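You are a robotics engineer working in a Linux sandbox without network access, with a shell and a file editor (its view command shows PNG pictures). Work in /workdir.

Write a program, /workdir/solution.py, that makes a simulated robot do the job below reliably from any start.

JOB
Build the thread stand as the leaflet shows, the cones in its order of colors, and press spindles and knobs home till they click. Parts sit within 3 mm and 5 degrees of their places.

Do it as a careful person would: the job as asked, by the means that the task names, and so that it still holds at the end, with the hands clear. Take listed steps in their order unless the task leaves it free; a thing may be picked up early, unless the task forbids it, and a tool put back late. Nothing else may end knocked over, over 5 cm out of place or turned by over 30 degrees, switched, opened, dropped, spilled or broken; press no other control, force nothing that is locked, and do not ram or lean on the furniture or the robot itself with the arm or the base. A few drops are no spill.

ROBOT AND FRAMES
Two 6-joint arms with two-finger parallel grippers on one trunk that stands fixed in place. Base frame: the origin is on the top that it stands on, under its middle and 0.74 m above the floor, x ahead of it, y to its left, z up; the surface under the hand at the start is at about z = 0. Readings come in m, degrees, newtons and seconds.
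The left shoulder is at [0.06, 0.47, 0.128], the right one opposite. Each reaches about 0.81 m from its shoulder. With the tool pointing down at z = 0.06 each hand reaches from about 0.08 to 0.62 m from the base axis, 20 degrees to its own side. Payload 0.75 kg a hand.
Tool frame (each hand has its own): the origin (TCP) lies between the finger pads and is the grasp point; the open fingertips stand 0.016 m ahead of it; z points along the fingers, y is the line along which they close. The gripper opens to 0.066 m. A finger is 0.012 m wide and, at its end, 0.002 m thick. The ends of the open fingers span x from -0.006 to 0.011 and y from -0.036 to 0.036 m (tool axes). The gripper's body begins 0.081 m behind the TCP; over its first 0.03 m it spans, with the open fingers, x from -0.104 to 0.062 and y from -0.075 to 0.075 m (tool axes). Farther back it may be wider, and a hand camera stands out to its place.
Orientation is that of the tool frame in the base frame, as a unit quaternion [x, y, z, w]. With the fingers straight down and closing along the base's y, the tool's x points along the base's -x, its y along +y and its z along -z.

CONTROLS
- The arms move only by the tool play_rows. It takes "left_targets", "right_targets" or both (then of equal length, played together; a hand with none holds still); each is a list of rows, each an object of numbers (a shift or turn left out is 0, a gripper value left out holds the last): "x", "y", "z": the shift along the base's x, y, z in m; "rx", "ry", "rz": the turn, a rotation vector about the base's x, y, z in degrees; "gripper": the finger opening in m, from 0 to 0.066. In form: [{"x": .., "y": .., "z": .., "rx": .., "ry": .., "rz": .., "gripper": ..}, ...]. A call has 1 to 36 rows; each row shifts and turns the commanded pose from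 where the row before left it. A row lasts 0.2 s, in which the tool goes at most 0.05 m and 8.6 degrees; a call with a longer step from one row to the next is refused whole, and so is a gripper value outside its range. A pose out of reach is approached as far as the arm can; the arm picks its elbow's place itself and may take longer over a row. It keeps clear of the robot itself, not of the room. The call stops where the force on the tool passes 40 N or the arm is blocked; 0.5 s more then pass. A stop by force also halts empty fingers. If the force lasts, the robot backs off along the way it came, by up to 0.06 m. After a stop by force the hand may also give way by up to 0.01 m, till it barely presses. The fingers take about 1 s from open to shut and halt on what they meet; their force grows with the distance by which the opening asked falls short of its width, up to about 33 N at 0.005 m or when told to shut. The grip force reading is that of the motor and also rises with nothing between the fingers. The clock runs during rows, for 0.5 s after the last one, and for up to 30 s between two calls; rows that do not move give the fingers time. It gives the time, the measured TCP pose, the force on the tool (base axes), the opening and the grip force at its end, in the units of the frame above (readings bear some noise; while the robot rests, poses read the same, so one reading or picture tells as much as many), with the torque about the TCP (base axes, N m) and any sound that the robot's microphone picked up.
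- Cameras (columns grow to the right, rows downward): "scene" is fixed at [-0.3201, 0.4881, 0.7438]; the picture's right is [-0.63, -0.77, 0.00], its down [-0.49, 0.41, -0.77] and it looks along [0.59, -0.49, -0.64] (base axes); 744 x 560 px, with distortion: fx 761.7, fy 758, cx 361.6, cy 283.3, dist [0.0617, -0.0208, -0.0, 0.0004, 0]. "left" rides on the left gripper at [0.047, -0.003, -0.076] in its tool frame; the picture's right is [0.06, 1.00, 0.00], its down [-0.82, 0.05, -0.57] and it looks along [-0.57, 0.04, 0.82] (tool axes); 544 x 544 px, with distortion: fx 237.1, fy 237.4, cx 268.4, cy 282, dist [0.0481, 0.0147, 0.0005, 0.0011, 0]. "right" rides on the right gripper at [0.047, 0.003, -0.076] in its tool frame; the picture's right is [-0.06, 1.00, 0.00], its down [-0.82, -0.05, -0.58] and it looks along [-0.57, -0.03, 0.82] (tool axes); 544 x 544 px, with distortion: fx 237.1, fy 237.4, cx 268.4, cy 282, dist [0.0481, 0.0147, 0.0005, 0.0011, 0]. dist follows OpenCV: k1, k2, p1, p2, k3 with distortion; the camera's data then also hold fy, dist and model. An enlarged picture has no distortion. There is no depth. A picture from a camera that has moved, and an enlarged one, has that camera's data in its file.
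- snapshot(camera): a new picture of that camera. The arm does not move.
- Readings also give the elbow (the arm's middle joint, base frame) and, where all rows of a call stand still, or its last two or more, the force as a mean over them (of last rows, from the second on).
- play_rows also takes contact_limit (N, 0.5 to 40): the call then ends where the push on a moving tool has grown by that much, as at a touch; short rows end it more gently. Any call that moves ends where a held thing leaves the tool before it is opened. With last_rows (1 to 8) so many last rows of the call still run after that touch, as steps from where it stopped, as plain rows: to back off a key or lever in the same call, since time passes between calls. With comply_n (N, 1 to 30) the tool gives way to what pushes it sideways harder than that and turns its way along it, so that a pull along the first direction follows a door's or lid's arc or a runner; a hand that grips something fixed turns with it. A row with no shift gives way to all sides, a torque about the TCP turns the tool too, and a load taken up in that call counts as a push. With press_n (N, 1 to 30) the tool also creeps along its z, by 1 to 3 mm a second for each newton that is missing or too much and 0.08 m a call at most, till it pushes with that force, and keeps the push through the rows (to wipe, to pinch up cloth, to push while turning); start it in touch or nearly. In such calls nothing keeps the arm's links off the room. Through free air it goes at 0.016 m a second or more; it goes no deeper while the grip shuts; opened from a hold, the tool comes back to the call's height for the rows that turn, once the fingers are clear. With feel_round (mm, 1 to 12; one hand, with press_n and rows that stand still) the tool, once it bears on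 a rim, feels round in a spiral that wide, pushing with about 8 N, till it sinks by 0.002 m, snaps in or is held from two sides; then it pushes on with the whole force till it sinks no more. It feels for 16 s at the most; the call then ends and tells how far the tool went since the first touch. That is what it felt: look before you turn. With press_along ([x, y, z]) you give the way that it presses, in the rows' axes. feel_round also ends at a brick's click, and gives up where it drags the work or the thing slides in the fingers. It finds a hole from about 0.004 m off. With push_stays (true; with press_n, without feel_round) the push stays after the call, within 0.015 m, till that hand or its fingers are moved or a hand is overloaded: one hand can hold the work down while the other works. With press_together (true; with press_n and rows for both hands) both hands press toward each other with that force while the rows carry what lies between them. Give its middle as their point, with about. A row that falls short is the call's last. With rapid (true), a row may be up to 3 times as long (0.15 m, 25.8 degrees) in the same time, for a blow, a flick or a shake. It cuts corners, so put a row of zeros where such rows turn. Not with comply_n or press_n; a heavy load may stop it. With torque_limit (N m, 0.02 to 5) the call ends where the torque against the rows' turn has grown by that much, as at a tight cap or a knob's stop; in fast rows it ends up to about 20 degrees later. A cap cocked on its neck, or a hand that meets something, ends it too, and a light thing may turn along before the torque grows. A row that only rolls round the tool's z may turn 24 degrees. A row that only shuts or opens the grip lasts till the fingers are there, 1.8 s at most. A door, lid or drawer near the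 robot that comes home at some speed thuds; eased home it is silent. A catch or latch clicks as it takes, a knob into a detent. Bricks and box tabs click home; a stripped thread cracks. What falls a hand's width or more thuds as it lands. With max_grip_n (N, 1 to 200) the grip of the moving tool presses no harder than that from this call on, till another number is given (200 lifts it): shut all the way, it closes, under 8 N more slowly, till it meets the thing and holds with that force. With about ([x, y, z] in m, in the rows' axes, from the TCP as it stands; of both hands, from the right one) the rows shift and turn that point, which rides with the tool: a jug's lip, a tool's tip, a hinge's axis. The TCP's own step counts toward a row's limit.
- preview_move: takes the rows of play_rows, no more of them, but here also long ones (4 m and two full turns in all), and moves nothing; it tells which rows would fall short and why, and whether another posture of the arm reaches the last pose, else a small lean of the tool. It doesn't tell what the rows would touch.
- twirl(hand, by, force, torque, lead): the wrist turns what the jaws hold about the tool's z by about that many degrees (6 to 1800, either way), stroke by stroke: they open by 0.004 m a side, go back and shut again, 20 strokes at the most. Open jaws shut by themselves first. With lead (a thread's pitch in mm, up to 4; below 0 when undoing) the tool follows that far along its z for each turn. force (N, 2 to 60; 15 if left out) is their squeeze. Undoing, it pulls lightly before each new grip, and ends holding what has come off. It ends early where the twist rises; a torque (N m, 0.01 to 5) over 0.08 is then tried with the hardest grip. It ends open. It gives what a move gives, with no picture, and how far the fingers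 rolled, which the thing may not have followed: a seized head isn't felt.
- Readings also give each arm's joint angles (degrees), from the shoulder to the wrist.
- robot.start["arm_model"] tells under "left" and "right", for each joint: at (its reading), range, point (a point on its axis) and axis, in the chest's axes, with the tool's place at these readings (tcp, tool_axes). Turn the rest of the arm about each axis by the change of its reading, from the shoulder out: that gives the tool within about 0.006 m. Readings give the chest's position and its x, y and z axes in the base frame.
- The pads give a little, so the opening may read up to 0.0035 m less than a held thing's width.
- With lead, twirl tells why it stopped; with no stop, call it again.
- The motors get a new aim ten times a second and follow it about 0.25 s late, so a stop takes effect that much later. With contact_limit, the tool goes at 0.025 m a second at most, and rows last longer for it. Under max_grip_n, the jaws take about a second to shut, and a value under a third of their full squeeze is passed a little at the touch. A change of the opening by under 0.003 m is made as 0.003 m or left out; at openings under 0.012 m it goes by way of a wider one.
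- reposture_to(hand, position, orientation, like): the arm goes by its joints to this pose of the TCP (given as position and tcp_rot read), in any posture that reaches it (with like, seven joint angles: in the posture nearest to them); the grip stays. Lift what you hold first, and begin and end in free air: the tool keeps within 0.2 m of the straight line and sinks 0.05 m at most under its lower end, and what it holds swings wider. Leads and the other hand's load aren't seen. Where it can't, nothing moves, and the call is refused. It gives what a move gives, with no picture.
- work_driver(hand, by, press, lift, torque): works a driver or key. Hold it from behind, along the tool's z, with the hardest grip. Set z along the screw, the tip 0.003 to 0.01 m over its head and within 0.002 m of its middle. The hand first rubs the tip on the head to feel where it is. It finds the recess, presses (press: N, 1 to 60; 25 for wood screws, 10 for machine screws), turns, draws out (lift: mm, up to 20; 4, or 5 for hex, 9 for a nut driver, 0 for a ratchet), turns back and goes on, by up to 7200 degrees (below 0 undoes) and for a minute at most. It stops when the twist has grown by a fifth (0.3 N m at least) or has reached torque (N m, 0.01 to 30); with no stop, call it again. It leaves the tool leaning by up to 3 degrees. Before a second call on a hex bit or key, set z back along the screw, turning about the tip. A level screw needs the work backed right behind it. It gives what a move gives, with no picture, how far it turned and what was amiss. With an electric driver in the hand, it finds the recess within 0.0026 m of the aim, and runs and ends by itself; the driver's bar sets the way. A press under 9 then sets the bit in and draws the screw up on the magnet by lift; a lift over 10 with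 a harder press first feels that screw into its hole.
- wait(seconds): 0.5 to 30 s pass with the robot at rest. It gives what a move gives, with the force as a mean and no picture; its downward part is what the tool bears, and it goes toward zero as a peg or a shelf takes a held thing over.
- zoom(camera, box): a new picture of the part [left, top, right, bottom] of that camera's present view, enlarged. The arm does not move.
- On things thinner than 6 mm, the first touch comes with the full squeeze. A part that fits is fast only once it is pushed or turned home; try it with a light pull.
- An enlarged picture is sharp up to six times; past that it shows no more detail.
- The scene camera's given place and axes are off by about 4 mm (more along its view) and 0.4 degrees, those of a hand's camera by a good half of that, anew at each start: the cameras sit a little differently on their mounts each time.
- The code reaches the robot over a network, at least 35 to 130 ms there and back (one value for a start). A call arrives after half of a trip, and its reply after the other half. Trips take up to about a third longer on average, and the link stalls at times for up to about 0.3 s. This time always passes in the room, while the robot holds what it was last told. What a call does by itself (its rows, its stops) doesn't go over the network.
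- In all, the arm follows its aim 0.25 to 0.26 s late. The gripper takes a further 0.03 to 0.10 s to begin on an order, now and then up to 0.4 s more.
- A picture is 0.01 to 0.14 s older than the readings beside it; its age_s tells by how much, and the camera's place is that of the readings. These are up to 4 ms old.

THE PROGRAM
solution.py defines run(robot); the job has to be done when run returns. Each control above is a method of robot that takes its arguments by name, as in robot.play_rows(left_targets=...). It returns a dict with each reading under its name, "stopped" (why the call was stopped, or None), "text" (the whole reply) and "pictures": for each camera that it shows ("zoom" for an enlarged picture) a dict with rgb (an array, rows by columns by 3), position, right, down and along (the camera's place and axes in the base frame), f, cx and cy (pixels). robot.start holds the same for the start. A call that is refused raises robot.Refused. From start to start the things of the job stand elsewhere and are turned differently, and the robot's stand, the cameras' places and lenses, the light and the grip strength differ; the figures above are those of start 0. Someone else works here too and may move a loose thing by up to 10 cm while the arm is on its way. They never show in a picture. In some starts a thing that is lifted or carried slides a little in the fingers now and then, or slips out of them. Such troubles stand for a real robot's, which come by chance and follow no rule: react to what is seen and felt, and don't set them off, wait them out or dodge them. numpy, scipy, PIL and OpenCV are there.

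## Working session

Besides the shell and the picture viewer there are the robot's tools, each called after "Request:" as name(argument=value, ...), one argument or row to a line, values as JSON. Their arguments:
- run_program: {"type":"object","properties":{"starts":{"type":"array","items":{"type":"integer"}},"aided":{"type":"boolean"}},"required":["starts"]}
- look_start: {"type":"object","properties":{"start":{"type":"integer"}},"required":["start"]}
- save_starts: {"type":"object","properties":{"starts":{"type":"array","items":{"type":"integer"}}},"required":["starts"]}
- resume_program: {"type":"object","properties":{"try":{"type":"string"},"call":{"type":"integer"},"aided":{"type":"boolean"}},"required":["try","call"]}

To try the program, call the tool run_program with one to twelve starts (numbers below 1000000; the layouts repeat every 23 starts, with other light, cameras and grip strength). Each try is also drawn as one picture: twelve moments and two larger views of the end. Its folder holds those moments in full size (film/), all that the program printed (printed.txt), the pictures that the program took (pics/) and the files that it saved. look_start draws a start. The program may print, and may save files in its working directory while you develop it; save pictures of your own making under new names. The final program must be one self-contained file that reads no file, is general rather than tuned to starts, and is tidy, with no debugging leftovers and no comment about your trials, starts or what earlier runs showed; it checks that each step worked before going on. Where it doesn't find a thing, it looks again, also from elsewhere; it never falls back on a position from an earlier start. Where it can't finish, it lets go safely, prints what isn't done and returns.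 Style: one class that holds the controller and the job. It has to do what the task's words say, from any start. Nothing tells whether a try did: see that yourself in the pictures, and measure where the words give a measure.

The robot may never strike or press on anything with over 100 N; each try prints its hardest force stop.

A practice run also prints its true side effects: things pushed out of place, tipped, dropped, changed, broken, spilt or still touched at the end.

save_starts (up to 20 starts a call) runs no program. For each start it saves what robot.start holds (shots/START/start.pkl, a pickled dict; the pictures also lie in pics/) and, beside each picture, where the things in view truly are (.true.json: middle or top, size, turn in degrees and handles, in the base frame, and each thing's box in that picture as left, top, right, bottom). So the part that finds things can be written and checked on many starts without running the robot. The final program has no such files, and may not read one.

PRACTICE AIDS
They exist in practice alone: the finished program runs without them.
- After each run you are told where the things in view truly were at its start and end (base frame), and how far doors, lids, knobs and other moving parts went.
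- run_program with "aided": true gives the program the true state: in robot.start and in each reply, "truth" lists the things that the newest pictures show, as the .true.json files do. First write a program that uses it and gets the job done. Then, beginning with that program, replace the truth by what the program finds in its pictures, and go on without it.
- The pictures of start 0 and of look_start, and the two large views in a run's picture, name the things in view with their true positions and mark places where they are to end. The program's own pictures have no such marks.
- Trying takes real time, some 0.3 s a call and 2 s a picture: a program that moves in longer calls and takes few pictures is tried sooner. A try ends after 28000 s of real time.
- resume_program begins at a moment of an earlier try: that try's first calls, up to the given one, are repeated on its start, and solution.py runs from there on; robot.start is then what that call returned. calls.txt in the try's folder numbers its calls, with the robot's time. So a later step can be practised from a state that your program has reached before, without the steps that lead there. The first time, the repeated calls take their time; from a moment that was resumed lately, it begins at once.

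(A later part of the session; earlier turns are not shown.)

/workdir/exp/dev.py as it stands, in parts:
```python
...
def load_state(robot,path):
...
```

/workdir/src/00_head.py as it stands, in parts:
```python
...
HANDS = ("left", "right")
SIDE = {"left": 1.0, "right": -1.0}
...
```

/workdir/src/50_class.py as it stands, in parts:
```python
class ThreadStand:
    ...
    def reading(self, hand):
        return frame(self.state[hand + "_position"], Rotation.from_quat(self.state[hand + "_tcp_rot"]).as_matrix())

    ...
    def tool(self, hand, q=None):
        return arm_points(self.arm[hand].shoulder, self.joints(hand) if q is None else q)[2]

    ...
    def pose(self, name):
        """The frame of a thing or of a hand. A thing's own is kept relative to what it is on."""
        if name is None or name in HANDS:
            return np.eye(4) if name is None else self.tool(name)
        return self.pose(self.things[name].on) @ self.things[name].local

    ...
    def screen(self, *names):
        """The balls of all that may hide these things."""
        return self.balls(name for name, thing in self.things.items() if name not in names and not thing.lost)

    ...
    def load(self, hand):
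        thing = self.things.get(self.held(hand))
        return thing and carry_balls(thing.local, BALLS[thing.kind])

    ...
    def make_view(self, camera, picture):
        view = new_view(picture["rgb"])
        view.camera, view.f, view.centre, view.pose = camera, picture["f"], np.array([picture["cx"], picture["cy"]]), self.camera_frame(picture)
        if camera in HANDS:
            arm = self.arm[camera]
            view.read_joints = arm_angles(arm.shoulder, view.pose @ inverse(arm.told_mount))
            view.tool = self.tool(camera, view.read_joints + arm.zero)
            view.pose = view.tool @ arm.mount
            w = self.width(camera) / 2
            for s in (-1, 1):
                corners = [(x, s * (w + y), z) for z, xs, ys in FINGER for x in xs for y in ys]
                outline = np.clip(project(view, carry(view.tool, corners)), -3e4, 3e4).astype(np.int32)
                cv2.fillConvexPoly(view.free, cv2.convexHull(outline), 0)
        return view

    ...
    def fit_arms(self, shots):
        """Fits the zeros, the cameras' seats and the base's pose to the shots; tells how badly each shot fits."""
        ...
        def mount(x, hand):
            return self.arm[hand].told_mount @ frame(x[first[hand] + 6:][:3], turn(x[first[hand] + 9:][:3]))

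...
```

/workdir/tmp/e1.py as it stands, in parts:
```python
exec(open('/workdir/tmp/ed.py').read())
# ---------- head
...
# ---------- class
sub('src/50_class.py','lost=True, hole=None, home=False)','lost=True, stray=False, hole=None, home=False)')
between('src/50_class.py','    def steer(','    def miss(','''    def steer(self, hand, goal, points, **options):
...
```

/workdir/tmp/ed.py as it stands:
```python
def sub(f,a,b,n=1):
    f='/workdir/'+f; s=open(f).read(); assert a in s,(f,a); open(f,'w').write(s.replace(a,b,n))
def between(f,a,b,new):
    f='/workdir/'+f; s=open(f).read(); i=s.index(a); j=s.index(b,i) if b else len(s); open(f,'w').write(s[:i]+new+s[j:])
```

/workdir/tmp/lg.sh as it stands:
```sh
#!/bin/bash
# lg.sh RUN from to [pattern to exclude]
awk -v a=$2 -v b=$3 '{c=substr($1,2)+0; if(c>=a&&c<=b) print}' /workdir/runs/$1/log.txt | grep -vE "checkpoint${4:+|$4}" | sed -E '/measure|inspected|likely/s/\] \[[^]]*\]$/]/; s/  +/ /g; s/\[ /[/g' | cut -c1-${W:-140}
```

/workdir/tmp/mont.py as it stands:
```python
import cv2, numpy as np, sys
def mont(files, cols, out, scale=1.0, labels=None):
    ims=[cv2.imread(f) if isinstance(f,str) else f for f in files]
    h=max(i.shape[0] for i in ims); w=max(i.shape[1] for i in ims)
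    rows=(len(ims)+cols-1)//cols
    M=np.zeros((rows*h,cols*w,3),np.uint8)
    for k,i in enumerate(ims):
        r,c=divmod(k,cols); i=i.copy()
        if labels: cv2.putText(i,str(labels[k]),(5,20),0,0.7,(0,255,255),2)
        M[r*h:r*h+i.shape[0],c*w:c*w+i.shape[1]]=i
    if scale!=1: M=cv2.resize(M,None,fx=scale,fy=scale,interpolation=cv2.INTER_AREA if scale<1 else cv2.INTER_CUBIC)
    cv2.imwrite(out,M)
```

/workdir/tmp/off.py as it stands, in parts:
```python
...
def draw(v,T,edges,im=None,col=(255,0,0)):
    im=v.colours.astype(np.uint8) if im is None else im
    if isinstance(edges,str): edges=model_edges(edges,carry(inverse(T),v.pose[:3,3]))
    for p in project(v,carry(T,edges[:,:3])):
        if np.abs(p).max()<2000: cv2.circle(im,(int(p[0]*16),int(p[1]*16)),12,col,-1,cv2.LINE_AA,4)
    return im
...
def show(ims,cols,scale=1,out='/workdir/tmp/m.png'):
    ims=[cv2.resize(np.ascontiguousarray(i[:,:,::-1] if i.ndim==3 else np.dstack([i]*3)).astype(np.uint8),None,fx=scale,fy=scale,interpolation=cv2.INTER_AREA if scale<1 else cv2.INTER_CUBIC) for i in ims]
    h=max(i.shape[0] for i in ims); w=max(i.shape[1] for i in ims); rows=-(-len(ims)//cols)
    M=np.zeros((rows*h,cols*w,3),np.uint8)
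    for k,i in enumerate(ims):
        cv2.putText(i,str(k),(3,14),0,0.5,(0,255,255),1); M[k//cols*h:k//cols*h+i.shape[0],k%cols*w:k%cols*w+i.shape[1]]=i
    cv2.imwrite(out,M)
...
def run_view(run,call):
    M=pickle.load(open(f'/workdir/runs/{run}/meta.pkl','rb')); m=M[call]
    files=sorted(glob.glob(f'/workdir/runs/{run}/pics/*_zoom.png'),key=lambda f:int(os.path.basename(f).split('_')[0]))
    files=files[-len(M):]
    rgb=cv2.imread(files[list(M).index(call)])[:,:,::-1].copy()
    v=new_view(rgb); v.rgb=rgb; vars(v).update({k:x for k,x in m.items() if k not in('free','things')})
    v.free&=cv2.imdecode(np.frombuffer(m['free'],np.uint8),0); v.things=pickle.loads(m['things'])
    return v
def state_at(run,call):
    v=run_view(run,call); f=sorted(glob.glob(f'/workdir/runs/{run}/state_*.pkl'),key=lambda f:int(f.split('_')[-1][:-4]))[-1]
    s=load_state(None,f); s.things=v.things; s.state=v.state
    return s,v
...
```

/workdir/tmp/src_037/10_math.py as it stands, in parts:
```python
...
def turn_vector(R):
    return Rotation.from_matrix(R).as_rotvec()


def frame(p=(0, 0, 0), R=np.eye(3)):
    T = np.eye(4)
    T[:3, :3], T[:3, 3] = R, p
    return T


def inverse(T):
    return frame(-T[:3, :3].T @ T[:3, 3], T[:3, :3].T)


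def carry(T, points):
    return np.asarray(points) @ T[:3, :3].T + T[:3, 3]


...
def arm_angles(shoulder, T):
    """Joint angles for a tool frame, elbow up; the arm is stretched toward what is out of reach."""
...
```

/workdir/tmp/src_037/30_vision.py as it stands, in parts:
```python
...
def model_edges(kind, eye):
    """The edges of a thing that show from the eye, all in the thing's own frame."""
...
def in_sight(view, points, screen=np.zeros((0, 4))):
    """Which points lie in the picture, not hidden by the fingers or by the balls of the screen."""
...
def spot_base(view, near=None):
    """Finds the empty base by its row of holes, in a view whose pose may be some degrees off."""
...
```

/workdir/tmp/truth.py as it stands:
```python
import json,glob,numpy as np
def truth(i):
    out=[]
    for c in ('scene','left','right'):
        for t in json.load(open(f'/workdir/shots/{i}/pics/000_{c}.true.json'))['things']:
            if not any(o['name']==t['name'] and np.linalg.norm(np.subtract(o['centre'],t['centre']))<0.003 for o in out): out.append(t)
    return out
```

```bash
cd /workdir && ls runs/042_start27/pics | head -5; cat runs/042_start27/pics/$(ls runs/042_start27/pics | grep json | sed -n 20p); echo; cat > tmp/h3.py <<'E'
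exec(open('/workdir/tmp/off.py').read())
np.set_printoptions(precision=2,suppress=True,linewidth=200)
run=sys.argv[1]
M=pickle.load(open(f'/workdir/runs/{run}/meta.pkl','rb'))
f=sorted(glob.glob(f'/workdir/runs/{run}/state_*.pkl'),key=lambda f:int(f.split('_')[-1][:-4]))[-1]
s=load_state(None,f)
for h in HANDS:
  a=s.arm[h]; print(h,a.shoulder,a.told_mount[:3,3]*1e3, {k:v for k,v in s.lens[h].items() if k!='rgb'}); n=0; last=None
  for c,m in M.items():
    if m['camera']!=h: continue
    s.state=m['state']; R=s.reading(h); V=s.tool(h,m['read_joints'])
    j=np.array(s.state[h+'_joint angles'])
    if last is not None and np.abs(j-last).max()<3: continue
    last=j; n+=1
    if n<28: print(c,'d base',(V-R)[:3,3]*1e3,'d tool',(inverse(R)@V)[:3,3]*1e3,np.degrees(turn_vector((inverse(R)@V)[:3,:3])),'q',np.degrees(m['read_joints']-arm_angles(a.shoulder,R)),j)
E
python3 tmp/h3.py 042_start27
```

```text
000_left.json
000_left.png
000_right.json
000_right.png
000_scene.json
{"position": [0.1331, -0.1692, 0.3814], "right": [0.0682, 0.9975, -0.018], "down": [0.8018, -0.0441, 0.5959], "along": [0.5936, -0.055, -0.8029], "f": 406.3, "cx": 141.8, "cy": 421.5, "age_s": 0.113}
left [0.06 0.47 0.13] [ 46.8   -3.31 -76.3 ] {'position': array([0.25, 0.2 , 0.35]), 'right': array([-0.06,  1.  ,  0.02]), 'down': array([0.82, 0.04, 0.56]), 'along': array([ 0.56,  0.05, -0.82]), 'f': 237.1, 'cx': 268.4, 'cy': 282.0, 'fy': 237.4, 'dist': array([0.05, 0.01, 0.  , 0.  , 0.  ]), 'model': 'radial', 'age_s': 0.094}
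3 d base [ 0.51 -0.27 -0.4 ] d tool [-0.51 -0.27  0.39] [-0.01 -0.08  0.08] q [ 0.01  0.06 -0.01  0.08 -0.07  0.11] [ 67.   10.2   0.   65.    0.  105.2  66.8]
5 d base [ 0.15 -0.2  -0.05] d tool [-0.15 -0.2   0.05] [-0.    0.04  0.08] q [ 0.02  0.11 -0.19 -0.04  0.09  0.1 ] [ 70.9  35.3   0.   38.9  -0.1 105.7  70.8]
7 d base [ 0.08 -0.91 -0.16] d tool [ 0.86 -0.31  0.17] [-0.03  0.   -0.  ] q [-0.01  0.46 -0.81 -0.02  0.36 -0.02] [ 71.8  39.7   0.   31.7  -0.3 107.8 147.2]
9 d base [ 0.96 -0.21  0.06] d tool [-0.67  0.73 -0.06] [ 0.08 -0.14  0.01] q [ 0.12 -0.   -0.01 -0.05 -0.14  0.12] [71.1 27.   0.  53.9  0.1 99.  11.3]
11 d base [ 0.14 -0.28  0.09] d tool [-0.13 -0.28 -0.09] [ 0.09 -0.06  0.13] q [-0.01 -0.   -0.02  0.03 -0.08  0.13] [ 72.3  19.8   0.   49.1  -0.6 110.6  74.4]
13 d base [ 0.74 -0.29  0.07] d tool [-0.75  0.08  0.28] [ 0.06 -0.01  0.07] q [ 0.11  0.01 -0.03 -0.04 -0.09  0.18] [ 92.6  10.9   0.   80.5 -23.   76.7  68.4]
15 d base [ 0.61 -0.87  0.04] d tool [-0.86  0.23  0.58] [-0.06 -0.03  0.06] q [ 0.04  0.18 -0.16  0.06 -0.04  0.05] [ 78.6 -14.9   0.  113.3  -7.2  46.   15. ]
17 d base [ 0.75 -0.9   0.19] d tool [-0.46  1.08 -0.17] [ 0.02 -0.09  0.05] q [ 0.08  0.27 -0.48 -0.08  0.17  0.12] [ 70.4  27.2   0.   53.   -0.8  99.2 -46.4]
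19 d base [ 1.2  -0.4  -0.07] d tool [-0.9   0.69  0.58] [-0.04 -0.11  0.02] q [ 0.1   0.01  0.02  0.08 -0.15  0.12] [ 94.6  42.    0.   30.9 -28.6 110.4  26.2]
21 d base [ 0.48 -0.36  0.03] d tool [-0.58  0.18 -0.02] [-0.   -0.16  0.04] q [ 0.02  0.    0.   -0.02 -0.16  0.06] [52.4 16.   0.  74.6 25.4 82.  -4.4]
23 d base [-0.1  -0.43 -0.12] d tool [ 0.22 -0.35  0.18] [-0.   -0.01  0.16] q [-0.03  0.12 -0.19  0.    0.06  0.11] [ 61.5  36.5   0.   38.   14.8 106.3  88.8]
25 d base [ 1.13 -0.7  -0.25] d tool [-0.67  1.09  0.44] [ 0.13 -0.1   0.05] q [ 0.18  0.19 -0.19 -0.2  -0.03  0.24] [ 66.8   9.5   0.   70.9   5.1  85.4 -19.9]
27 d base [ 0.62 -0.41 -0.3 ] d tool [-0.42 -0.31  0.61] [-0.02 -0.02 -0.01] q [ 0.09  0.07 -0.03  0.02 -0.06  0.05] [101.7   7.2   0.   83.9 -30.8  89.5  94.8]
65 d base [ 0.02 -0.24  0.26] d tool [-0.01 -0.24 -0.26] [ 0.04 -0.04  0.06] q [-0.03  0.03 -0.07  0.04  0.01  0.04] [ 86.5 -17.5   0.   98.2  -0.5  98.6  89.2]
67 d base [ 0.28 -0.28 -0.21] d tool [-0.26 -0.29  0.21] [ 0.09 -0.06  0.06] q [ 0.01 -0.01  0.06  0.02 -0.15  0.07] [ 64.1  17.    0.   57.   -0.3 105.3  66.5]
69 d base [ 0.33 -0.19  0.17] d tool [-0.32 -0.2  -0.16] [ 0.01 -0.04  0.08] q [-0.    0.05 -0.08  0.01 -0.01  0.08] [ 36.  -16.    0.   96.7  -0.4  98.3  38.5]
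71 d base [ 0.42 -0.33  0.11] d tool [-0.41 -0.35 -0.04] [-0.03 -0.04  0.01] q [-0.04  0.09 -0.14  0.05  0.02 -0.02] [25.4  4.4  0.  75.1 -3.8 92.5 27.6]
73 d base [ 0.1  -0.14 -0.16] d tool [-0.06 -0.14  0.18] [ 0.01 -0.02 -0.  ] q [-0.    0.01  0.02  0.01 -0.05 -0.01] [ 52.6  27.7   0.   40.4 -10.  103.6  52.1]
75 d base [ 0.8  -0.32 -0.01] d tool [-0.7   0.5   0.03] [0.02 0.01 0.04] q [ 0.17  0.16 -0.08 -0.02 -0.07  0.2 ] [ 48.1 -39.8   0.  119.3  -0.7  99.2  -9.5]
78 d base [ 0.77 -0.2   0.06] d tool [-0.65  0.34  0.31] [ 0.01 -0.05  0.1 ] q [ 0.27  0.11 -0.04 -0.14 -0.19  0.43] [ 61.8 -45.1   0.  151.5 -14.   45.   29.4]
83 d base [ 0.96 -0.52 -0.03] d tool [-0.9   0.22  0.57] [ 0.01 -0.1   0.05] q [ 0.21  0.18 -0.04 -0.06 -0.28  0.26] [ 59.7 -41.6   0.  148.3 -12.9  44.5  26.8]
86 d base [ 1.18 -0.58  0.02] d tool [-0.82  0.92  0.44] [-0.   -0.03  0.11] q [ 0.11  0.21 -0.36 -0.07  0.13  0.25] [76.  38.8  0.  55.6 -2.1 55.3  5.9]
123 d base [ 0.73 -0.6   0.2 ] d tool [-0.7   0.64  0.18] [-0.03 -0.07  0.06] q [ 0.05  0.15 -0.27 -0.    0.06  0.1 ] [ 73.9  38.1   0.   56.2   5.8  55.4 -10.4]
138 d base [ 0.91 -0.6  -0.1 ] d tool [-0.75  0.57  0.56] [ 0.01 -0.08  0.04] q [ 0.08  0.15 -0.22 -0.05 -0.02  0.15] [77.4 38.8  0.  54.9 -7.3 56.1 15.1]
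154 d base [ 0.78 -0.54 -0.05] d tool [-0.72  0.39  0.49] [-0.01 -0.05  0.04] q [ 0.06  0.16 -0.25 -0.02  0.04  0.12] [ 78.5  39.1   0.   54.3 -11.3  57.1  23.7]
168 d base [ 0.94 -0.59  0.23] d tool [-0.8   0.78  0.2 ] [-0.01 -0.09  0.09] q [ 0.08  0.14 -0.26 -0.04  0.03  0.18] [75.2 38.1  0.  56.7  1.3 54.1 -1.8]
191 d base [ 0.9  -1.16 -0.06] d tool [-0.81  1.09  0.56] [-0.05 -0.03 -0.  ] q [ 0.1   0.22 -0.21 -0.03 -0.04  0.11] [ 79.4  -8.1   0.  113.5  14.5  46.1 -28. ]
right [ 0.06 -0.47  0.13] [ 47.42   1.87 -74.49] {'position': array([ 0.3 , -0.06,  0.29]), 'right': array([ 0.05,  1.  , -0.02]), 'down': array([ 0.83, -0.03,  0.56]), 'along': array([ 0.56, -0.04, -0.83]), 'f': 237.1, 'cx': 268.4, 'cy': 282.0, 'fy': 237.4, 'dist': array([0.05, 0.01, 0.  , 0.  , 0.  ]), 'model': 'radial', 'age_s': 0.111}
30 d base [ 0.19  0.05 -0.29] d tool [-0.19  0.05  0.29] [ 0.08 -0.09 -0.14] q [ 0.03  0.05 -0.02 -0.11  0.01 -0.12] [68.6  9.8  0.  79.1  0.2 91.4 68.6]
32 d base [ 0.65 -1.5  -0.14] d tool [-1.6   0.31  0.17] [ 0.12  0.01 -0.12] q [-0.2  -0.2   0.31  0.1  -0.06 -0.31] [ 67.8  15.4   0.   72.3  -1.3  92.4 145.2]
34 d base [-0.93 -0.18 -0.15] d tool [0.62 0.71 0.19] [ 0.04 -0.03 -0.09] q [ 0.14 -0.11  0.16 -0.04 -0.08  0.05] [69.8  5.1  0.  87.   0.3 91.8 10.7]
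36 d base [-0.11  0.14  0.  ] d tool [ 0.11  0.14 -0.01] [ 0.02 -0.09 -0.01] q [ 0.08  0.01 -0.01 -0.09 -0.01  0.05] [ 68.7  -5.1   0.   80.5  -1.8 105.1  68.7]
38 d base [-1.05 -0.28 -0.4 ] d tool [ 1.13  0.24 -0.09] [ 0.02  0.01 -0.06] q [ 0.19 -0.02  0.09 -0.04  0.03  0.15] [ 92.8  -6.8   0.  103.5 -23.7  72.3  69.8]
40 d base [-1.66 -0.88 -0.28] d tool [ 1.35  1.2  -0.6 ] [-0.02  0.01 -0.07] q [ 0.38 -0.27  0.22 -0.26  0.07  0.41] [ 72.1 -31.6   0.  127.4  -2.9  49.    6. ]
42 d base [-1.38 -0.74 -0.04] d tool [0.03 1.57 0.02] [-0.07 -0.07 -0.07] q [ 0.09 -0.24  0.33  0.1  -0.08  0.01] [ 65.7   8.7   0.   81.7  -1.2  89.9 -51.6]
44 d base [-0.61 -1.15  0.19] d tool [ 1.25 -0.03 -0.41] [ 0.03  0.01 -0.16] q [-0.05 -0.24  0.25 -0.03  0.01 -0.21] [ 43.6   3.4   0.   92.   25.6  82.7 -14.5]
46 d base [-1.58  0.14 -0.84] d tool [0.76 1.63 0.  ] [ 0.12 -0.04 -0.06] q [ 0.25  0.09  0.07 -0.09  0.01  0.23] [ 95.1  16.1   0.   75.3 -27.2  94.6  34.6]
48 d base [ 0.66 -0.51 -0.05] d tool [-0.8  -0.22 -0.14] [ 0.03 -0.07 -0.01] q [-0.08  0.   -0.01 -0.08  0.04 -0.09] [55.6 16.8  0.  71.4 13.5 95.9 79.4]
50 d base [-1.34 -0.9   0.1 ] d tool [ 0.9   1.29 -0.35] [ 0.01  0.01 -0.1 ] q [ 0.14 -0.27  0.27 -0.05 -0.01  0.03] [ 60.3  -6.6   0.   90.9   6.3  82.6 -27. ]
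52 d base [-0.72  0.07  0.06] d tool [ 0.58  0.18 -0.41] [-0.01 -0.04 -0.11] q [ 0.15  0.04 -0.04 -0.04  0.07  0.02] [104.8 -10.    0.  104.1 -30.8  88.2  98.6]
54 d base [-0.04 -0.04 -0.1 ] d tool [ 0.04 -0.04  0.1 ] [ 0.05 -0.02 -0.16] q [ 0.02  0.02 -0.   -0.02  0.03 -0.14] [ 85.8 -17.9   0.   98.9  -0.9  99.1  88.8]
56 d base [-0.03 -0.15 -0.13] d tool [ 0.03 -0.15  0.13] [-0.03  0.04 -0.13] q [-0.03 -0.05  0.11  0.05 -0.06 -0.14] [ 63.9  17.3   0.   57.3  -1.  105.5  66.7]
58 d base [ 0.11  0.22 -0.2 ] d tool [-0.1   0.23  0.2 ] [ 0.03 -0.   -0.2 ] q [ 0.04  0.05 -0.   -0.02 -0.03 -0.16] [ 36.3 -15.8   0.   96.8  -0.7  98.6  38.9]
60 d base [-0.06  0.16  0.05] d tool [ 0.06  0.15 -0.06] [-0.02 -0.11 -0.15] q [ 0.05 -0.07  0.1  -0.04 -0.13 -0.1 ] [25.1  4.3  0.  75.8 -4.5 92.9 27.5]
62 d base [-0.34  0.1  -0.12] d tool [0.36 0.08 0.05] [ 0.03 -0.02 -0.1 ] q [ 0.05 -0.05  0.11 -0.04 -0.04 -0.05] [ 51.9  27.7   0.   41.7 -10.6 103.5  51.5]
200 d base [-1.34 -1.32 -0.23] d tool [0.   1.88 0.23] [-0.05 -0.   -0.16] q [ 0.12 -0.33  0.62  0.03 -0.26 -0.09] [ 83.   35.5   0.   58.9   6.7  80.5 -53.4]
210 d base [-1.34 -1.02 -0.09] d tool [ 0.81  1.48 -0.05] [ 0.1  -0.05 -0.09] q [ 0.14 -0.33  0.43 -0.06 -0.22  0.07] [ 61.5   1.    0.  108.6   6.3  62.8 -39.5]
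223 d base [-1.16 -0.69 -0.22] d tool [1.08 0.84 0.01] [-0.04  0.05 -0.11] q [ 0.1  -0.16  0.23  0.02 -0.02 -0.02] [ 64.   -0.2   0.  110.6  -0.1  59.   -5.1]
240 d base [-1.3  -0.45  0.15] d tool [ 0.85  1.04 -0.33] [-0.01  0.02 -0.07] q [ 0.16 -0.17  0.17 -0.03  0.03  0.11] [ 63.2  -2.9   0.  113.6   0.1  58.4  -5.2]
313 d base [-1.14 -0.36 -0.04] d tool [0.6  1.04 0.03] [-0.   -0.06 -0.13] q [ 0.13 -0.18  0.23  0.02 -0.1  -0.  ] [ 62.1  -0.1   0.  108.5  -1.   71.8 -15.6]
321 d base [-1.49 -0.62 -0.22] d tool [0.32 1.59 0.21] [ 0.04 -0.08 -0.06] q [ 0.14 -0.26  0.47  0.01 -0.29  0.08] [ 69.7  24.2   0.   79.5  -1.3  76.7 -31.1]
324 d base [-1.55 -0.37 -0.25] d tool [0.07 1.59 0.24] [ 0.06 -0.02 -0.02] q [ 0.18 -0.18  0.35 -0.04 -0.22  0.17] [ 69.3  26.8   0.   84.4  -1.1  69.3 -30.8]
331 d base [-1.45 -0.75  0.05] d tool [ 0.48  1.56 -0.06] [ 0.   -0.11 -0.07] q [ 0.11 -0.31  0.48  0.06 -0.27  0.03] [ 69.3  23.6   0.   79.3  -0.5  77.3 -30.9]
333 d base [-0.9   0.15 -0.09] d tool [0.36 0.83 0.16] [ 0.03  0.05 -0.09] q [ 0.19  0.05 -0.04 -0.02  0.03  0.1 ] [ 84.2  -7.9   0.  123.    4.9  62.2  24.7]
339 d base [-1.38 -0.02 -0.38] d tool [0.77 1.16 0.35] [-0.02 -0.05 -0.05] q [ 0.27  0.01  0.08 -0.01 -0.14  0.23] [ 87.8   1.3   0.  128.2  -1.9  50.6  31.9]
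```

```bash
cd /workdir && cat > tmp/h4.py <<'E'
exec(open('/workdir/tmp/off.py').read())
np.set_printoptions(precision=2,suppress=True,linewidth=200)
for run in sys.argv[1:]:
  M=pickle.load(open(f'/workdir/runs/{run}/meta.pkl','rb'))
  f=sorted(glob.glob(f'/workdir/runs/{run}/state_*.pkl'),key=lambda f:int(f.split('_')[-1][:-4]))[-1]
  s=load_state(None,f)
  for h in HANDS:
    a=s.arm[h]; A=[];y=[];rot=[];J=[];calls=[];rj=[]
    for c,m in M.items():
      if m['camera']!=h: continue
      s.state=m['state']; R=s.reading(h); C=s.tool(h,m['read_joints'])@a.told_mount
      A.append(np.c_[C[:3,:3],np.eye(3)]); y.append(C[:3,3]-R[:3,3]); rot.append(np.degrees(turn_vector(C[:3,:3]@a.told_mount[:3,:3].T@R[:3,:3].T)))
      j=np.radians(s.state[h+'_joint angles']); q=np.array([j[0]*-SIDE[h],j[1],j[3],j[4],j[5],j[6]]); J.append((q,arm_angles(a.shoulder,R),R,C)); calls.append(c)
    A=np.concatenate(A); y=np.concatenate(y); x=np.linalg.lstsq(A,y,rcond=None)[0]; r=(y-A@x).reshape(-1,3)*1e3
    print(run,h,'m',a.told_mount[:3,:3]@x[:3]*1e3,'b',x[3:]*1e3,'res sd',r.std(0),'max',np.abs(r).max(0),'rot',np.mean(rot,0),np.std(rot,0))
    if len(sys.argv)==2:
        for k in range(0,len(J),20): print(calls[k],np.degrees(J[k][0]),np.degrees(J[k][1]),r[k])
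E
python3 tmp/h4.py 042_start27;  python3 tmp/h4.py 042_start26 042_start28 041_start25 040_start24
```

```text
042_start27 left m [ 46.99  -2.92 -75.58] b [ 0.46 -0.64  0.77] res sd [0.17 0.15 0.17] max [0.47 0.54 0.68] rot [-0.05 -0.03 -0.06] [0.05 0.06 0.05]
3 [-67.   10.2  65.    0.  105.2  66.8] [-66.95  10.19  64.99  -0.08 105.23 -66.85] [ 0.24 -0.03 -0.46]
78 [-61.8 -45.1 151.5 -14.   45.   29.4] [-61.83 -45.06 151.54  14.03  44.94 -29.57] [-0.09  0.29  0.  ]
155 [-78.5  39.1  54.3 -11.3  57.1  23.7] [-78.51  39.05  54.37  11.27  57.02 -23.7 ] [-0.12 -0.02 -0.1 ]
265 [-70.9 -33.7 145.2 -21.6  44.2  46.8] [-70.96 -33.66 145.23  21.6   44.22 -46.89] [ 0.32  0.05 -0.11]
400 [-68.9  22.1  77.9   0.   79.    4.4] [-68.93  22.07  78.01  -0.    78.78  -4.4 ] [-0.02 -0.21 -0.03]
675 [-49.8  21.7  85.8  -0.8  61.8   4.2] [-49.84  21.64  85.87   0.83  61.67  -4.29] [-0.11 -0.08 -0.04]
731 [-51.7  32.8  66.6  23.8  72.9 108. ] [ -51.62   32.85   66.64  -23.81   72.83 -107.99] [ 0.08 -0.12  0.09]
893 [-76.5  46.   41.3   1.2  54.1  -0.4] [-76.5   45.99  41.41  -1.23  53.96   0.36] [-0.28  0.27  0.  ]
1053 [-56.7  -4.9 100.4  -0.6  83.8  -0.8] [-56.64  -4.85 100.4    0.58  83.86   0.69] [-0.01  0.05 -0.16]
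1185 [-58.7  -8.8 105.9  18.1  56.8 -35.9] [-58.68  -8.8  105.95 -18.1   56.69  35.87] [-0.04 -0.06  0.05]
042_start27 right m [ 46.96   2.85 -75.76] b [-0.44 -0.99 -1.35] res sd [0.15 0.17 0.18] max [0.42 0.58 0.75] rot [-0.   -0.02  0.09] [0.06 0.05 0.05]
30 [68.6  9.8 79.1  0.2 91.4 68.6] [68.57  9.85 79.08  0.24 91.41 68.69] [ 0.16  0.05 -0.2 ]
210 [ 61.5   1.  108.6   6.3  62.8 -39.5] [ 61.49   1.03 108.54   6.41  62.86 -39.52] [ 0.1  -0.12 -0.06]
344 [ 93.2  -4.9 134.6  -1.8  50.   36.9] [ 93.26  -4.89 134.59  -1.95  49.98  37.12] [-0.33 -0.04 -0.29]
443 [70.6 26.5 68.2 -1.3 85.3  1.4] [70.61 26.41 68.41 -1.31 85.13  1.4 ] [-0.15  0.14  0.18]
527 [ 45.   -9.1 123.8  -1.2  65.4 -24.2] [ 44.99  -9.12 123.82  -1.26  65.39 -24.12] [ 0.14  0.03 -0.21]
619 [ 40.8  21.   95.3  43.8  45.1 105. ] [ 40.8   21.02  95.31  43.79  45.12 105.07] [ 0.13 -0.26 -0.19]
712 [73.4 20.1 80.7 -0.8 79.7 55.9] [73.48 20.11 80.67 -0.88 79.69 56.04] [-0.06  0.15 -0.09]
814 [ 21.3  37.9  76.5   2.2 105.9   7.6] [ 21.32  37.84  76.61   2.16 105.84   7.68] [ 0.07 -0.23  0.35]
1024 [ 47.5 -21.1 125.6  24.7  54.5 -49.8] [ 47.49 -21.12 125.61  24.66  54.45 -49.64] [ 0.21  0.26 -0.75]
1154 [ 67.7  -0.9  99.2  11.7  55.3 -24. ] [ 67.66  -0.98  99.27  11.68  55.14 -23.92] [-0.1   0.14  0.07]
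042_start26 left m [ 47.09  -2.91 -75.56] b [-0.64 -0.    0.57] res sd [0.15 0.14 0.19] max [0.41 0.5  1.04] rot [ 0.04  0.05 -0.05] [0.06 0.06 0.05]
042_start26 right m [ 46.89   2.59 -75.67] b [-0.57  0.77 -0.93] res sd [0.16 0.15 0.15] max [0.48 0.41 0.71] rot [ 0.05 -0.06 -0.06] [0.09 0.06 0.05]
042_start28 left m [ 46.94  -2.9  -75.72] b [0.51 0.3  0.51] res sd [0.16 0.2  0.24] max [0.49 0.64 1.24] rot [-0.03 -0.01 -0.04] [0.06 0.06 0.05]
042_start28 right m [ 46.95   2.82 -75.73] b [ 0.73 -0.37 -0.99] res sd [0.18 0.15 0.18] max [0.66 0.39 0.73] rot [ 0.02  0.   -0.02] [0.05 0.05 0.05]
041_start25 left m [ 47.11  -2.72 -75.68] b [-0.34  0.39  0.53] res sd [0.17 0.19 0.18] max [0.56 0.6  0.56] rot [-0.02 -0.07  0.  ] [0.06 0.08 0.05]
041_start25 right m [ 47.05   2.78 -75.69] b [ 0.33  0.75 -1.08] res sd [0.17 0.17 0.17] max [0.46 0.62 0.44] rot [-0.09 -0.02 -0.09] [0.06 0.05 0.05]
040_start24 left m [ 47.    -2.83 -75.12] b [0.04 0.69 1.12] res sd [0.15 0.18 0.2 ] max [0.38 0.42 0.51] rot [-0.02  0.01 -0.03] [0.06 0.05 0.05]
040_start24 right m [ 47.11   2.97 -74.93] b [ 0.85  0.62 -0.48] res sd [0.16 0.18 0.18] max [0.43 0.4  0.44] rot [-0.03  0.06  0.06] [0.07 0.06 0.04]
```

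```bash
cd /workdir && cat > tmp/h5.py <<'E'
exec(open('/workdir/tmp/off.py').read())
np.set_printoptions(precision=2,suppress=True,linewidth=200)
for run in sys.argv[1:]:
  M=pickle.load(open(f'/workdir/runs/{run}/meta.pkl','rb'))
  f=sorted(glob.glob(f'/workdir/runs/{run}/state_*.pkl'),key=lambda f:int(f.split('_')[-1][:-4]))[-1]
  s=load_state(None,f)
  for h in HANDS:
    a=s.arm[h]; A=[];y=[];d=[];last=None;rot=[];rotc=[]
    for c,m in M.items():
      if m['camera']!=h: continue
      s.state=m['state']; R=s.reading(h); C=s.tool(h,m['read_joints'])@a.told_mount
      j=np.radians(s.state[h+'_joint angles']); q=np.array([j[0]*-SIDE[h],j[1],j[3],j[4]*-SIDE[h],j[5],j[6]*-SIDE[h]])
      if last is not None and np.abs(q-last).max()<0.01: continue
      last=q; F=s.tool(h,q)
      A.append(np.c_[F[:3,:3],np.eye(3)]); y.append(C[:3,3]-F[:3,3]); d.append(R[:3,3]-F[:3,3]); rot.append(np.degrees(turn_vector(R[:3,:3]@F[:3,:3].T)))
    A=np.concatenate(A); y=np.concatenate(y); x=np.linalg.lstsq(A,y,rcond=None)[0]; r=(y-A@x).reshape(-1,3)*1e3
    x2=np.linalg.lstsq(A,np.ravel(d),rcond=None)[0]
    print(run,h,len(d),'cam: m',x[:3]*1e3,'b',x[3:]*1e3,'sd',r.std(0),'| tcp b',np.mean(d,0)*1e3,np.std(d,0)*1e3,x2[:3]*1e3,'rot',np.mean(rot,0),np.std(rot,0))
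E
python3 tmp/h5.py 042_start27 042_start26 042_start28 041_start25 040_start24; python3 -c "
import pickle
s=pickle.load(open('/workdir/shots/4/start.pkl','rb')); print(s['arm_model']['left'], s['chest position'], s['chest axes'])"
```

```text
042_start27 left 104 cam: m [ 46.97  -2.91 -75.6 ] b [ 0.48 -0.59  0.66] sd [0.25 0.21 0.25] | tcp b [ 0.04 -0.02  0.03] [0.26 0.21 0.3 ] [-0.12 -0.03 -0.1 ] rot [-0.03  0.    0.05] [0.06 0.06 0.06]
042_start27 right 113 cam: m [ 47.     2.89 -75.59] b [-0.38 -1.   -1.23] sd [0.23 0.17 0.29] | tcp b [0.05 0.04 0.03] [0.25 0.21 0.27] [-0.09 -0.01  0.09] rot [ 0.02 -0.02 -0.05] [0.07 0.06 0.06]
042_start26 left 65 cam: m [ 47.    -2.84 -75.46] b [-0.66 -0.02  0.64] sd [0.22 0.21 0.3 ] | tcp b [ 0.01  0.   -0.04] [0.24 0.21 0.29] [-0.12  0.01  0.08] rot [-0.02 -0.01  0.04] [0.08 0.07 0.06]
042_start26 right 80 cam: m [ 46.99   2.83 -75.63] b [-0.51  0.76 -1.02] sd [0.21 0.19 0.26] | tcp b [0.04 0.1  0.01] [0.23 0.21 0.24] [-0.09  0.03 -0.09] rot [ 0.03 -0.01 -0.05] [0.07 0.07 0.06]
042_start28 left 115 cam: m [ 46.98  -2.85 -75.62] b [0.51 0.3  0.47] sd [0.19 0.19 0.26] | tcp b [ 0.04 -0.02 -0.03] [0.23 0.22 0.26] [-0.1   0.02  0.01] rot [-0.02 -0.01  0.05] [0.06 0.07 0.07]
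042_start28 right 94 cam: m [ 46.92   2.88 -75.62] b [ 0.7  -0.42 -1.  ] sd [0.23 0.18 0.24] | tcp b [ 0.02  0.02 -0.02] [0.24 0.21 0.27] [-0.16 -0.02  0.03] rot [ 0.01 -0.01 -0.03] [0.08 0.06 0.06]
041_start25 left 144 cam: m [ 47.    -2.91 -75.62] b [-0.38  0.51  0.48] sd [0.21 0.18 0.26] | tcp b [ 0.04 -0.04 -0.04] [0.23 0.2  0.27] [-0.09 -0.04  0.02] rot [-0.02 -0.02  0.03] [0.07 0.05 0.06]
041_start25 right 183 cam: m [ 47.02   2.87 -75.56] b [ 0.32  0.84 -0.99] sd [0.19 0.21 0.22] | tcp b [ 0.06 -0.   -0.02] [0.23 0.23 0.24] [-0.06  0.03  0.12] rot [ 0.01 -0.02 -0.04] [0.06 0.07 0.06]
040_start24 left 43 cam: m [ 46.99  -2.75 -75.49] b [-0.04  0.65  0.75] sd [0.24 0.21 0.26] | tcp b [ 0.05 -0.08  0.03] [0.27 0.22 0.25] [-0.02  0.05 -0.43] rot [-0.04 -0.03  0.04] [0.08 0.06 0.06]
040_start24 right 29 cam: m [ 47.     2.86 -75.41] b [ 0.85  0.46 -0.94] sd [0.2  0.21 0.26] | tcp b [ 0.03 -0.02  0.04] [0.26 0.27 0.28] [-0.06  0.03 -0.4 ] rot [ 0.06 -0.02 -0.04] [0.08 0.06 0.07]
{'at': [41.19, 9.77, 0.0, 79.97, 0.0, 91.47, 40.91], 'range': [[-175.0, 175.0], [-104.0, 70.0], [0.0, 0.0], [2.0, 178.0], [-175.0, 175.0], [-105.0, 126.0], [-175.0, 175.0]], 'point': [[0.06, 0.47, -0.048], [0.06, 0.47, 0.0], [0.06, 0.47, 0.0], [0.1425, 0.3978, 0.2856], [0.293, 0.2661, 0.2865], [0.3682, 0.2002, 0.287], [0.3665, 0.2017, 0.1823]], 'axis': [[0.0, 0.0, -1.0], [0.6586, 0.7525, 0.0], [0.0, 0.0, 0.0], [0.6586, 0.7525, 0.0], [-0.7525, 0.6586, -0.0046], [0.6586, 0.7525, 0.0], [0.0158, -0.0139, 0.9998]], 'slides': [False, False, False, False, False, False, False], 'tcp': [0.3651, 0.203, 0.0873], 'tool_axes': [[-0.9999, 0.004, 0.0151], [0.0042, 0.9999, 0.0139], [-0.015, 0.0139, -0.9998]]} [0.0, -0.0001, 0.128] [[1.0, -0.0004, 0.0], [0.0004, 1.0, 0.0], [0.0, 0.0, 1.0]]
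```

```bash
cd /workdir && cat > tmp/h6.py <<'E'
exec(open('/workdir/tmp/off.py').read())
np.set_printoptions(precision=2,suppress=True,linewidth=200)
for run in sys.argv[1:]:
  M=pickle.load(open(f'/workdir/runs/{run}/meta.pkl','rb'))
  fs=sorted(glob.glob(f'/workdir/runs/{run}/state_*.pkl'),key=lambda f:int(f.split('_')[-1][:-4]))
  end=int(fs[0].split('_')[-1][:-4]); s=load_state(None,fs[0]); raw=[]
  for c,m in M.items():
      if c>end or m['camera']=='scene' or c<4: continue
      v=run_view(run,c); fit=spot_base(v); h=v.camera; s.state=m['state']
      if fit: raw.append((h,s.reading(h),s.tool(h,m['read_joints']),inverse(v.pose)@fit.pose,np.linalg.cholesky(np.linalg.inv(fit.cover + np.diag(np.square([2e-4] * 3 + [8e-4] * 3)))).T))
  for mode in range(3):
      shots=[]
      for h,R,V,b,root in raw:
          T=[V,frame(R[:3,3],V[:3,:3]),R][mode]
          shots.append(Record(hand=h,q=arm_angles(s.arm[h].shoulder,T),base=b,root=root))
      mis=s.fit_arms(shots); mis=s.fit_arms(shots)
      D=np.array([(lambda D: np.r_[D[:3,3]*1e3,np.degrees(turn_vector(D[:3,:3]))])(inverse(s.pose('base'))@s.tool(x.hand,x.q+s.arm[x.hand].zero)@s.arm[x.hand].mount@x.base) for x in shots])
      print(run,mode,len(shots),'misfit %.2f'%mis.mean(),'rms',np.sqrt((D**2).mean(0)),'mount',s.arm['left'].mount[:3,3]*1e3,s.arm['right'].mount[:3,3]*1e3,s.pose('base')[:2,3]*1e3)
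E
python3 tmp/h6.py 042_start27 042_start26 042_start28 041_start25
```

```text
042_start27 0 24 misfit 13.36 rms [12.69  0.17  0.18  0.22  0.04  0.02] mount [ 49.47  -3.1  -78.01] [ 50.42   1.5  -76.56] [222.27 -44.22]
042_start27 1 24 misfit 13.35 rms [12.6   0.21  0.16  0.22  0.03  0.03] mount [ 49.69  -2.62 -77.57] [ 50.17   2.24 -77.51] [222.5  -43.11]
042_start27 2 24 misfit 13.79 rms [12.65  0.27  0.13  0.21  0.05  0.07] mount [ 49.81  -2.56 -77.42] [ 50.06   2.2  -77.63] [222.28 -43.06]
042_start26 0 24 misfit 1.90 rms [0.24 0.15 0.21 0.38 0.07 0.03] mount [ 44.92   0.15 -73.66] [ 44.92   5.66 -71.1 ] [231.   -49.45]
042_start26 1 24 misfit 1.95 rms [0.26 0.14 0.26 0.37 0.08 0.04] mount [ 44.09   0.23 -73.49] [ 44.34   5.   -71.42] [231.02 -49.57]
042_start26 2 24 misfit 1.97 rms [0.25 0.2  0.25 0.35 0.08 0.06] mount [ 43.89   0.17 -73.7 ] [ 44.41   5.07 -71.3 ] [230.9  -49.56]
042_start28 0 23 misfit 1.59 rms [0.14 0.25 0.24 0.3  0.05 0.07] mount [ 48.96  -1.93 -77.75] [ 46.36   2.8  -75.53] [129.57  46.71]
042_start28 1 23 misfit 1.54 rms [0.14 0.19 0.22 0.3  0.05 0.06] mount [ 49.4   -2.34 -77.69] [ 47.17   3.13 -76.52] [128.95  47.12]
042_start28 2 23 misfit 1.68 rms [0.17 0.2  0.21 0.3  0.06 0.07] mount [ 49.45  -2.41 -77.84] [ 47.23   3.06 -76.67] [128.58  47.21]
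041_start25 0 24 misfit 1.32 rms [0.2  0.21 0.22 0.2  0.05 0.03] mount [ 48.64  -4.17 -75.7 ] [ 46.53   1.91 -74.07] [299.66 -17.13]
041_start25 1 24 misfit 1.28 rms [0.17 0.21 0.18 0.2  0.05 0.03] mount [ 48.51  -4.67 -75.51] [ 47.16   1.04 -74.81] [299.61 -17.68]
041_start25 2 24 misfit 1.80 rms [0.3  0.21 0.19 0.2  0.07 0.06] mount [ 48.56  -4.55 -75.05] [ 46.93   1.3  -74.95] [299.88 -17.61]
```

```bash
cd /workdir && python3 - <<'E'
exec(open('tmp/ed.py').read())
sub('src/50_class.py','''            view.read_joints = arm_angles(arm.shoulder, view.pose @ inverse(arm.told_mount))
''','''            view.read_joints = arm_angles(arm.shoulder, frame(self.reading(camera)[:3, 3], view.pose[:3, :3] @ arm.told_mount[:3, :3].T))
''')
E
W=170 tmp/lg.sh 042_start28 770 900 'likely' | head -70; tail -25 runs/042_start28/printed.txt | cut -c1-200
```

```text
[772 1265s] measure post 1 0.82 131 [-1.77 0.4 0.78] [-0.13 0.07]
[776 1270s] at grasp [-0.84 -0.45 0.06]
[777 1271s] width 10.7 32.7
[779 1274s] hold post 1 0.74 110 moved [0.39 -0.28 -1.63] [-0.38 0.31 0.14] w 10.7
[779 1274s] mate post 1 0 cost 0.1 0
[780 1278s] HEARD heard: thud
[781 1279s] INJECT post 1 [258.54 43.9 121.95]
[781 1279s] TROUBLE cut post 1
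[786 1285s] inspected post 1 1 0.5 [256.06 17.12 8. ]
[787 1285s] inspected post 1 1 0.43 [225.61 -14.94 90.44]
[788 1285s] inspected post 1 1 0.21 [240.49 24.28 81.98]
[791 1294s] inspected post 1 2 0.64 [259.65 16.09 5.89]
[795 1305s] inspected post 1 3 0.57 [258.34 16.52 4.29]
[795 1305s] pick post 1 left lean 90 cost 17.5 stop [257.25 74.05 6. ] [0.5 -0.87 0. ] gape 0.024 [0. 0. 40.]
[798 1321s] measure post 1 0.45 62 [-2.02 0.89 -0.17] [-15.17 -55.24]
[801 1324s] measure post 1 0.28 33 [0.3 0.02 -0.21] [-15.1 -55.26]
[805 1328s] inspected post 1 1 0.45 [252.06 66.01 106.23]
[806 1328s] inspected post 1 1 0.43 [258.4 16.26 2.14]
[807 1328s] inspected post 1 1 0.39 [188.1 123.23 133.81]
[811 1341s] inspected post 1 2 0.31 [252.82 61.55 96.07]
[815 1353s] inspected post 1 3 0.33 [259.81 17.2 1.52]
[818 1358s] inspected post 1 1 0.38 [254.4 18.21 14.58]
[819 1358s] inspected post 1 1 0.5 [256. 17.63 8.07]
[820 1358s] inspected post 1 1 0.4 [396.39 40.05 92.51]
[823 1366s] inspected post 1 2 0.64 [259.57 16.7 6.29]
[827 1378s] inspected post 1 3 0.55 [258.27 16.42 4.45]
[827 1378s] pick post 1 left lean 90 cost 17.8 stop [257.25 74.05 6. ] [0.5 -0.87 0. ] gape 0.024 [0. 0. 40.]
[830 1394s] measure post 1 0.3 40 [-1.81 0.95 -0.42] [-15.16 -55.25]
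[834 1398s] inspected post 1 1 0.42 [258.4 16.96 4.31]
[835 1398s] inspected post 1 1 0.22 [249.3 30.95 72.18]
[836 1398s] inspected post 1 1 0.22 [195. 134.91 135.45]
[840 1410s] inspected post 1 2 0.56 [258.27 16.43 4.35]
[843 1417s] inspected post 1 3 0.58 [258.1 15.88 3.92]
[843 1417s] pick post 1 left lean 90 cost 17.7 stop [257.25 74.05 6. ] [0.5 -0.87 0. ] gape 0.024 [0. 0. 40.]
[846 1434s] measure post 1 0.35 51 [-1.82 1.21 0.14] [-15.21 -55.24]
[849 1436s] measure post 1 0.2 24 [0.18 -0.17 -0.53] [-15.07 -55.28]
[853 1440s] inspected post 1 1 0.42 [258.76 35.22 22.55]
[854 1440s] inspected post 1 1 0.33 [265.13 99.62 86.09]
[855 1440s] inspected post 1 1 0.29 [267.31 55.85 8.03]
[859 1454s] inspected post 1 2 0.54 [258.09 15.95 3.75]
[862 1460s] inspected post 1 3 0.57 [257.98 15.72 3.69]
[862 1460s] pick post 1 left lean 90 cost 17.8 stop [197.25 74.05 6. ] [0.5 -0.87 0. ] gape 0.024 [0. 0. 40.]
[865 1478s] measure post 1 0.34 45 [-1.8 0.91 -0.15] [-15.18 -55.25]
[869 1482s] inspected post 1 1 0.44 [256.5 19.16 11.04]
[870 1482s] inspected post 1 1 0.45 [262.41 34.03 1.22]
[871 1482s] inspected post 1 1 0.36 [157. 51.17 31.86]
[875 1495s] inspected post 1 2 0.52 [258.43 17.54 4.85]
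[879 1507s] inspected post 1 3 0.49 [258.24 16.62 4.12]
[879 1507s] pick post 1 left lean 90 cost 17.6 stop [257.25 74.05 6. ] [0.5 -0.87 0. ] gape 0.024 [0. 0. 40.]
[881 1518s] measure post 1 0.32 49 [-1.71 0.3 0.11] [-15.15 -55.25]
[885 1522s] inspected post 1 1 0.45 [255.93 30.97 31.92]
[886 1522s] inspected post 1 1 0.4 [264.24 98.01 92.33]
[887 1522s] inspected post 1 1 0.56 [194.01 144.39 142.69]
[890 1530s] inspected post 1 2 0.4 [260.23 15.77 3.67]
[893 1537s] inspected post 1 3 0.41 [258.16 16.11 5.85]
[896 1544s] inspected post 1 1 0.43 [254.57 18.19 14.19]
[897 1544s] inspected post 1 1 0.32 [236.87 -14.83 96.31]
[898 1544s] inspected post 1 1 0.12 [430.3 11.97 83.49]
[141 273s] TROUBLE cut spindle 3
[154 290s] GONE blue cone [319.1  213.98  -1.19]
[258 454s] STOPPED stopped in row 1 (left hand): the held thing left the tool; the comman
[307 526s] TROUBLE the pad 1 is not seen at its seat
[355 617s] STOPPED stopped in row 1 (left hand): the held thing left the tool; the comman
[385 666s] STOPPED stopped in row 1 (right hand): the held thing left the tool; the comma
[440 732s] STOPPED stopped in row 2 (right hand): the held thing left the tool; the comma
[502 827s] TROUBLE cut red cone
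long search ['post 1'] calls 1014 cpu 338
```

```bash
cd /workdir && cat > tmp/ov3.py <<'E'
# overlay a named thing as posed at a later call, with view poses redone from readings
exec(open('/workdir/tmp/off.py').read())
run,name,later=sys.argv[1],sys.argv[2],int(sys.argv[3]); ims=[]
s,_=state_at(run,later); T=s.pose(name); kind=s.things[name].kind
for c in sys.argv[4:]:
    v=run_view(run,int(c)); im=v.rgb.copy()
    e=model_edges(kind,carry(inverse(T),v.pose[:3,3])); e=e[in_sight(v,carry(T,e[:,:3]),s.screen(name))]
    if len(e): draw(v,T,e[::2],im)
    ims.append(im)
show(ims,3)
E
python3 tmp/ov3.py 042_start28 "post 1" 798 786 791 795 798 801 830
```

```text
(no output)
```

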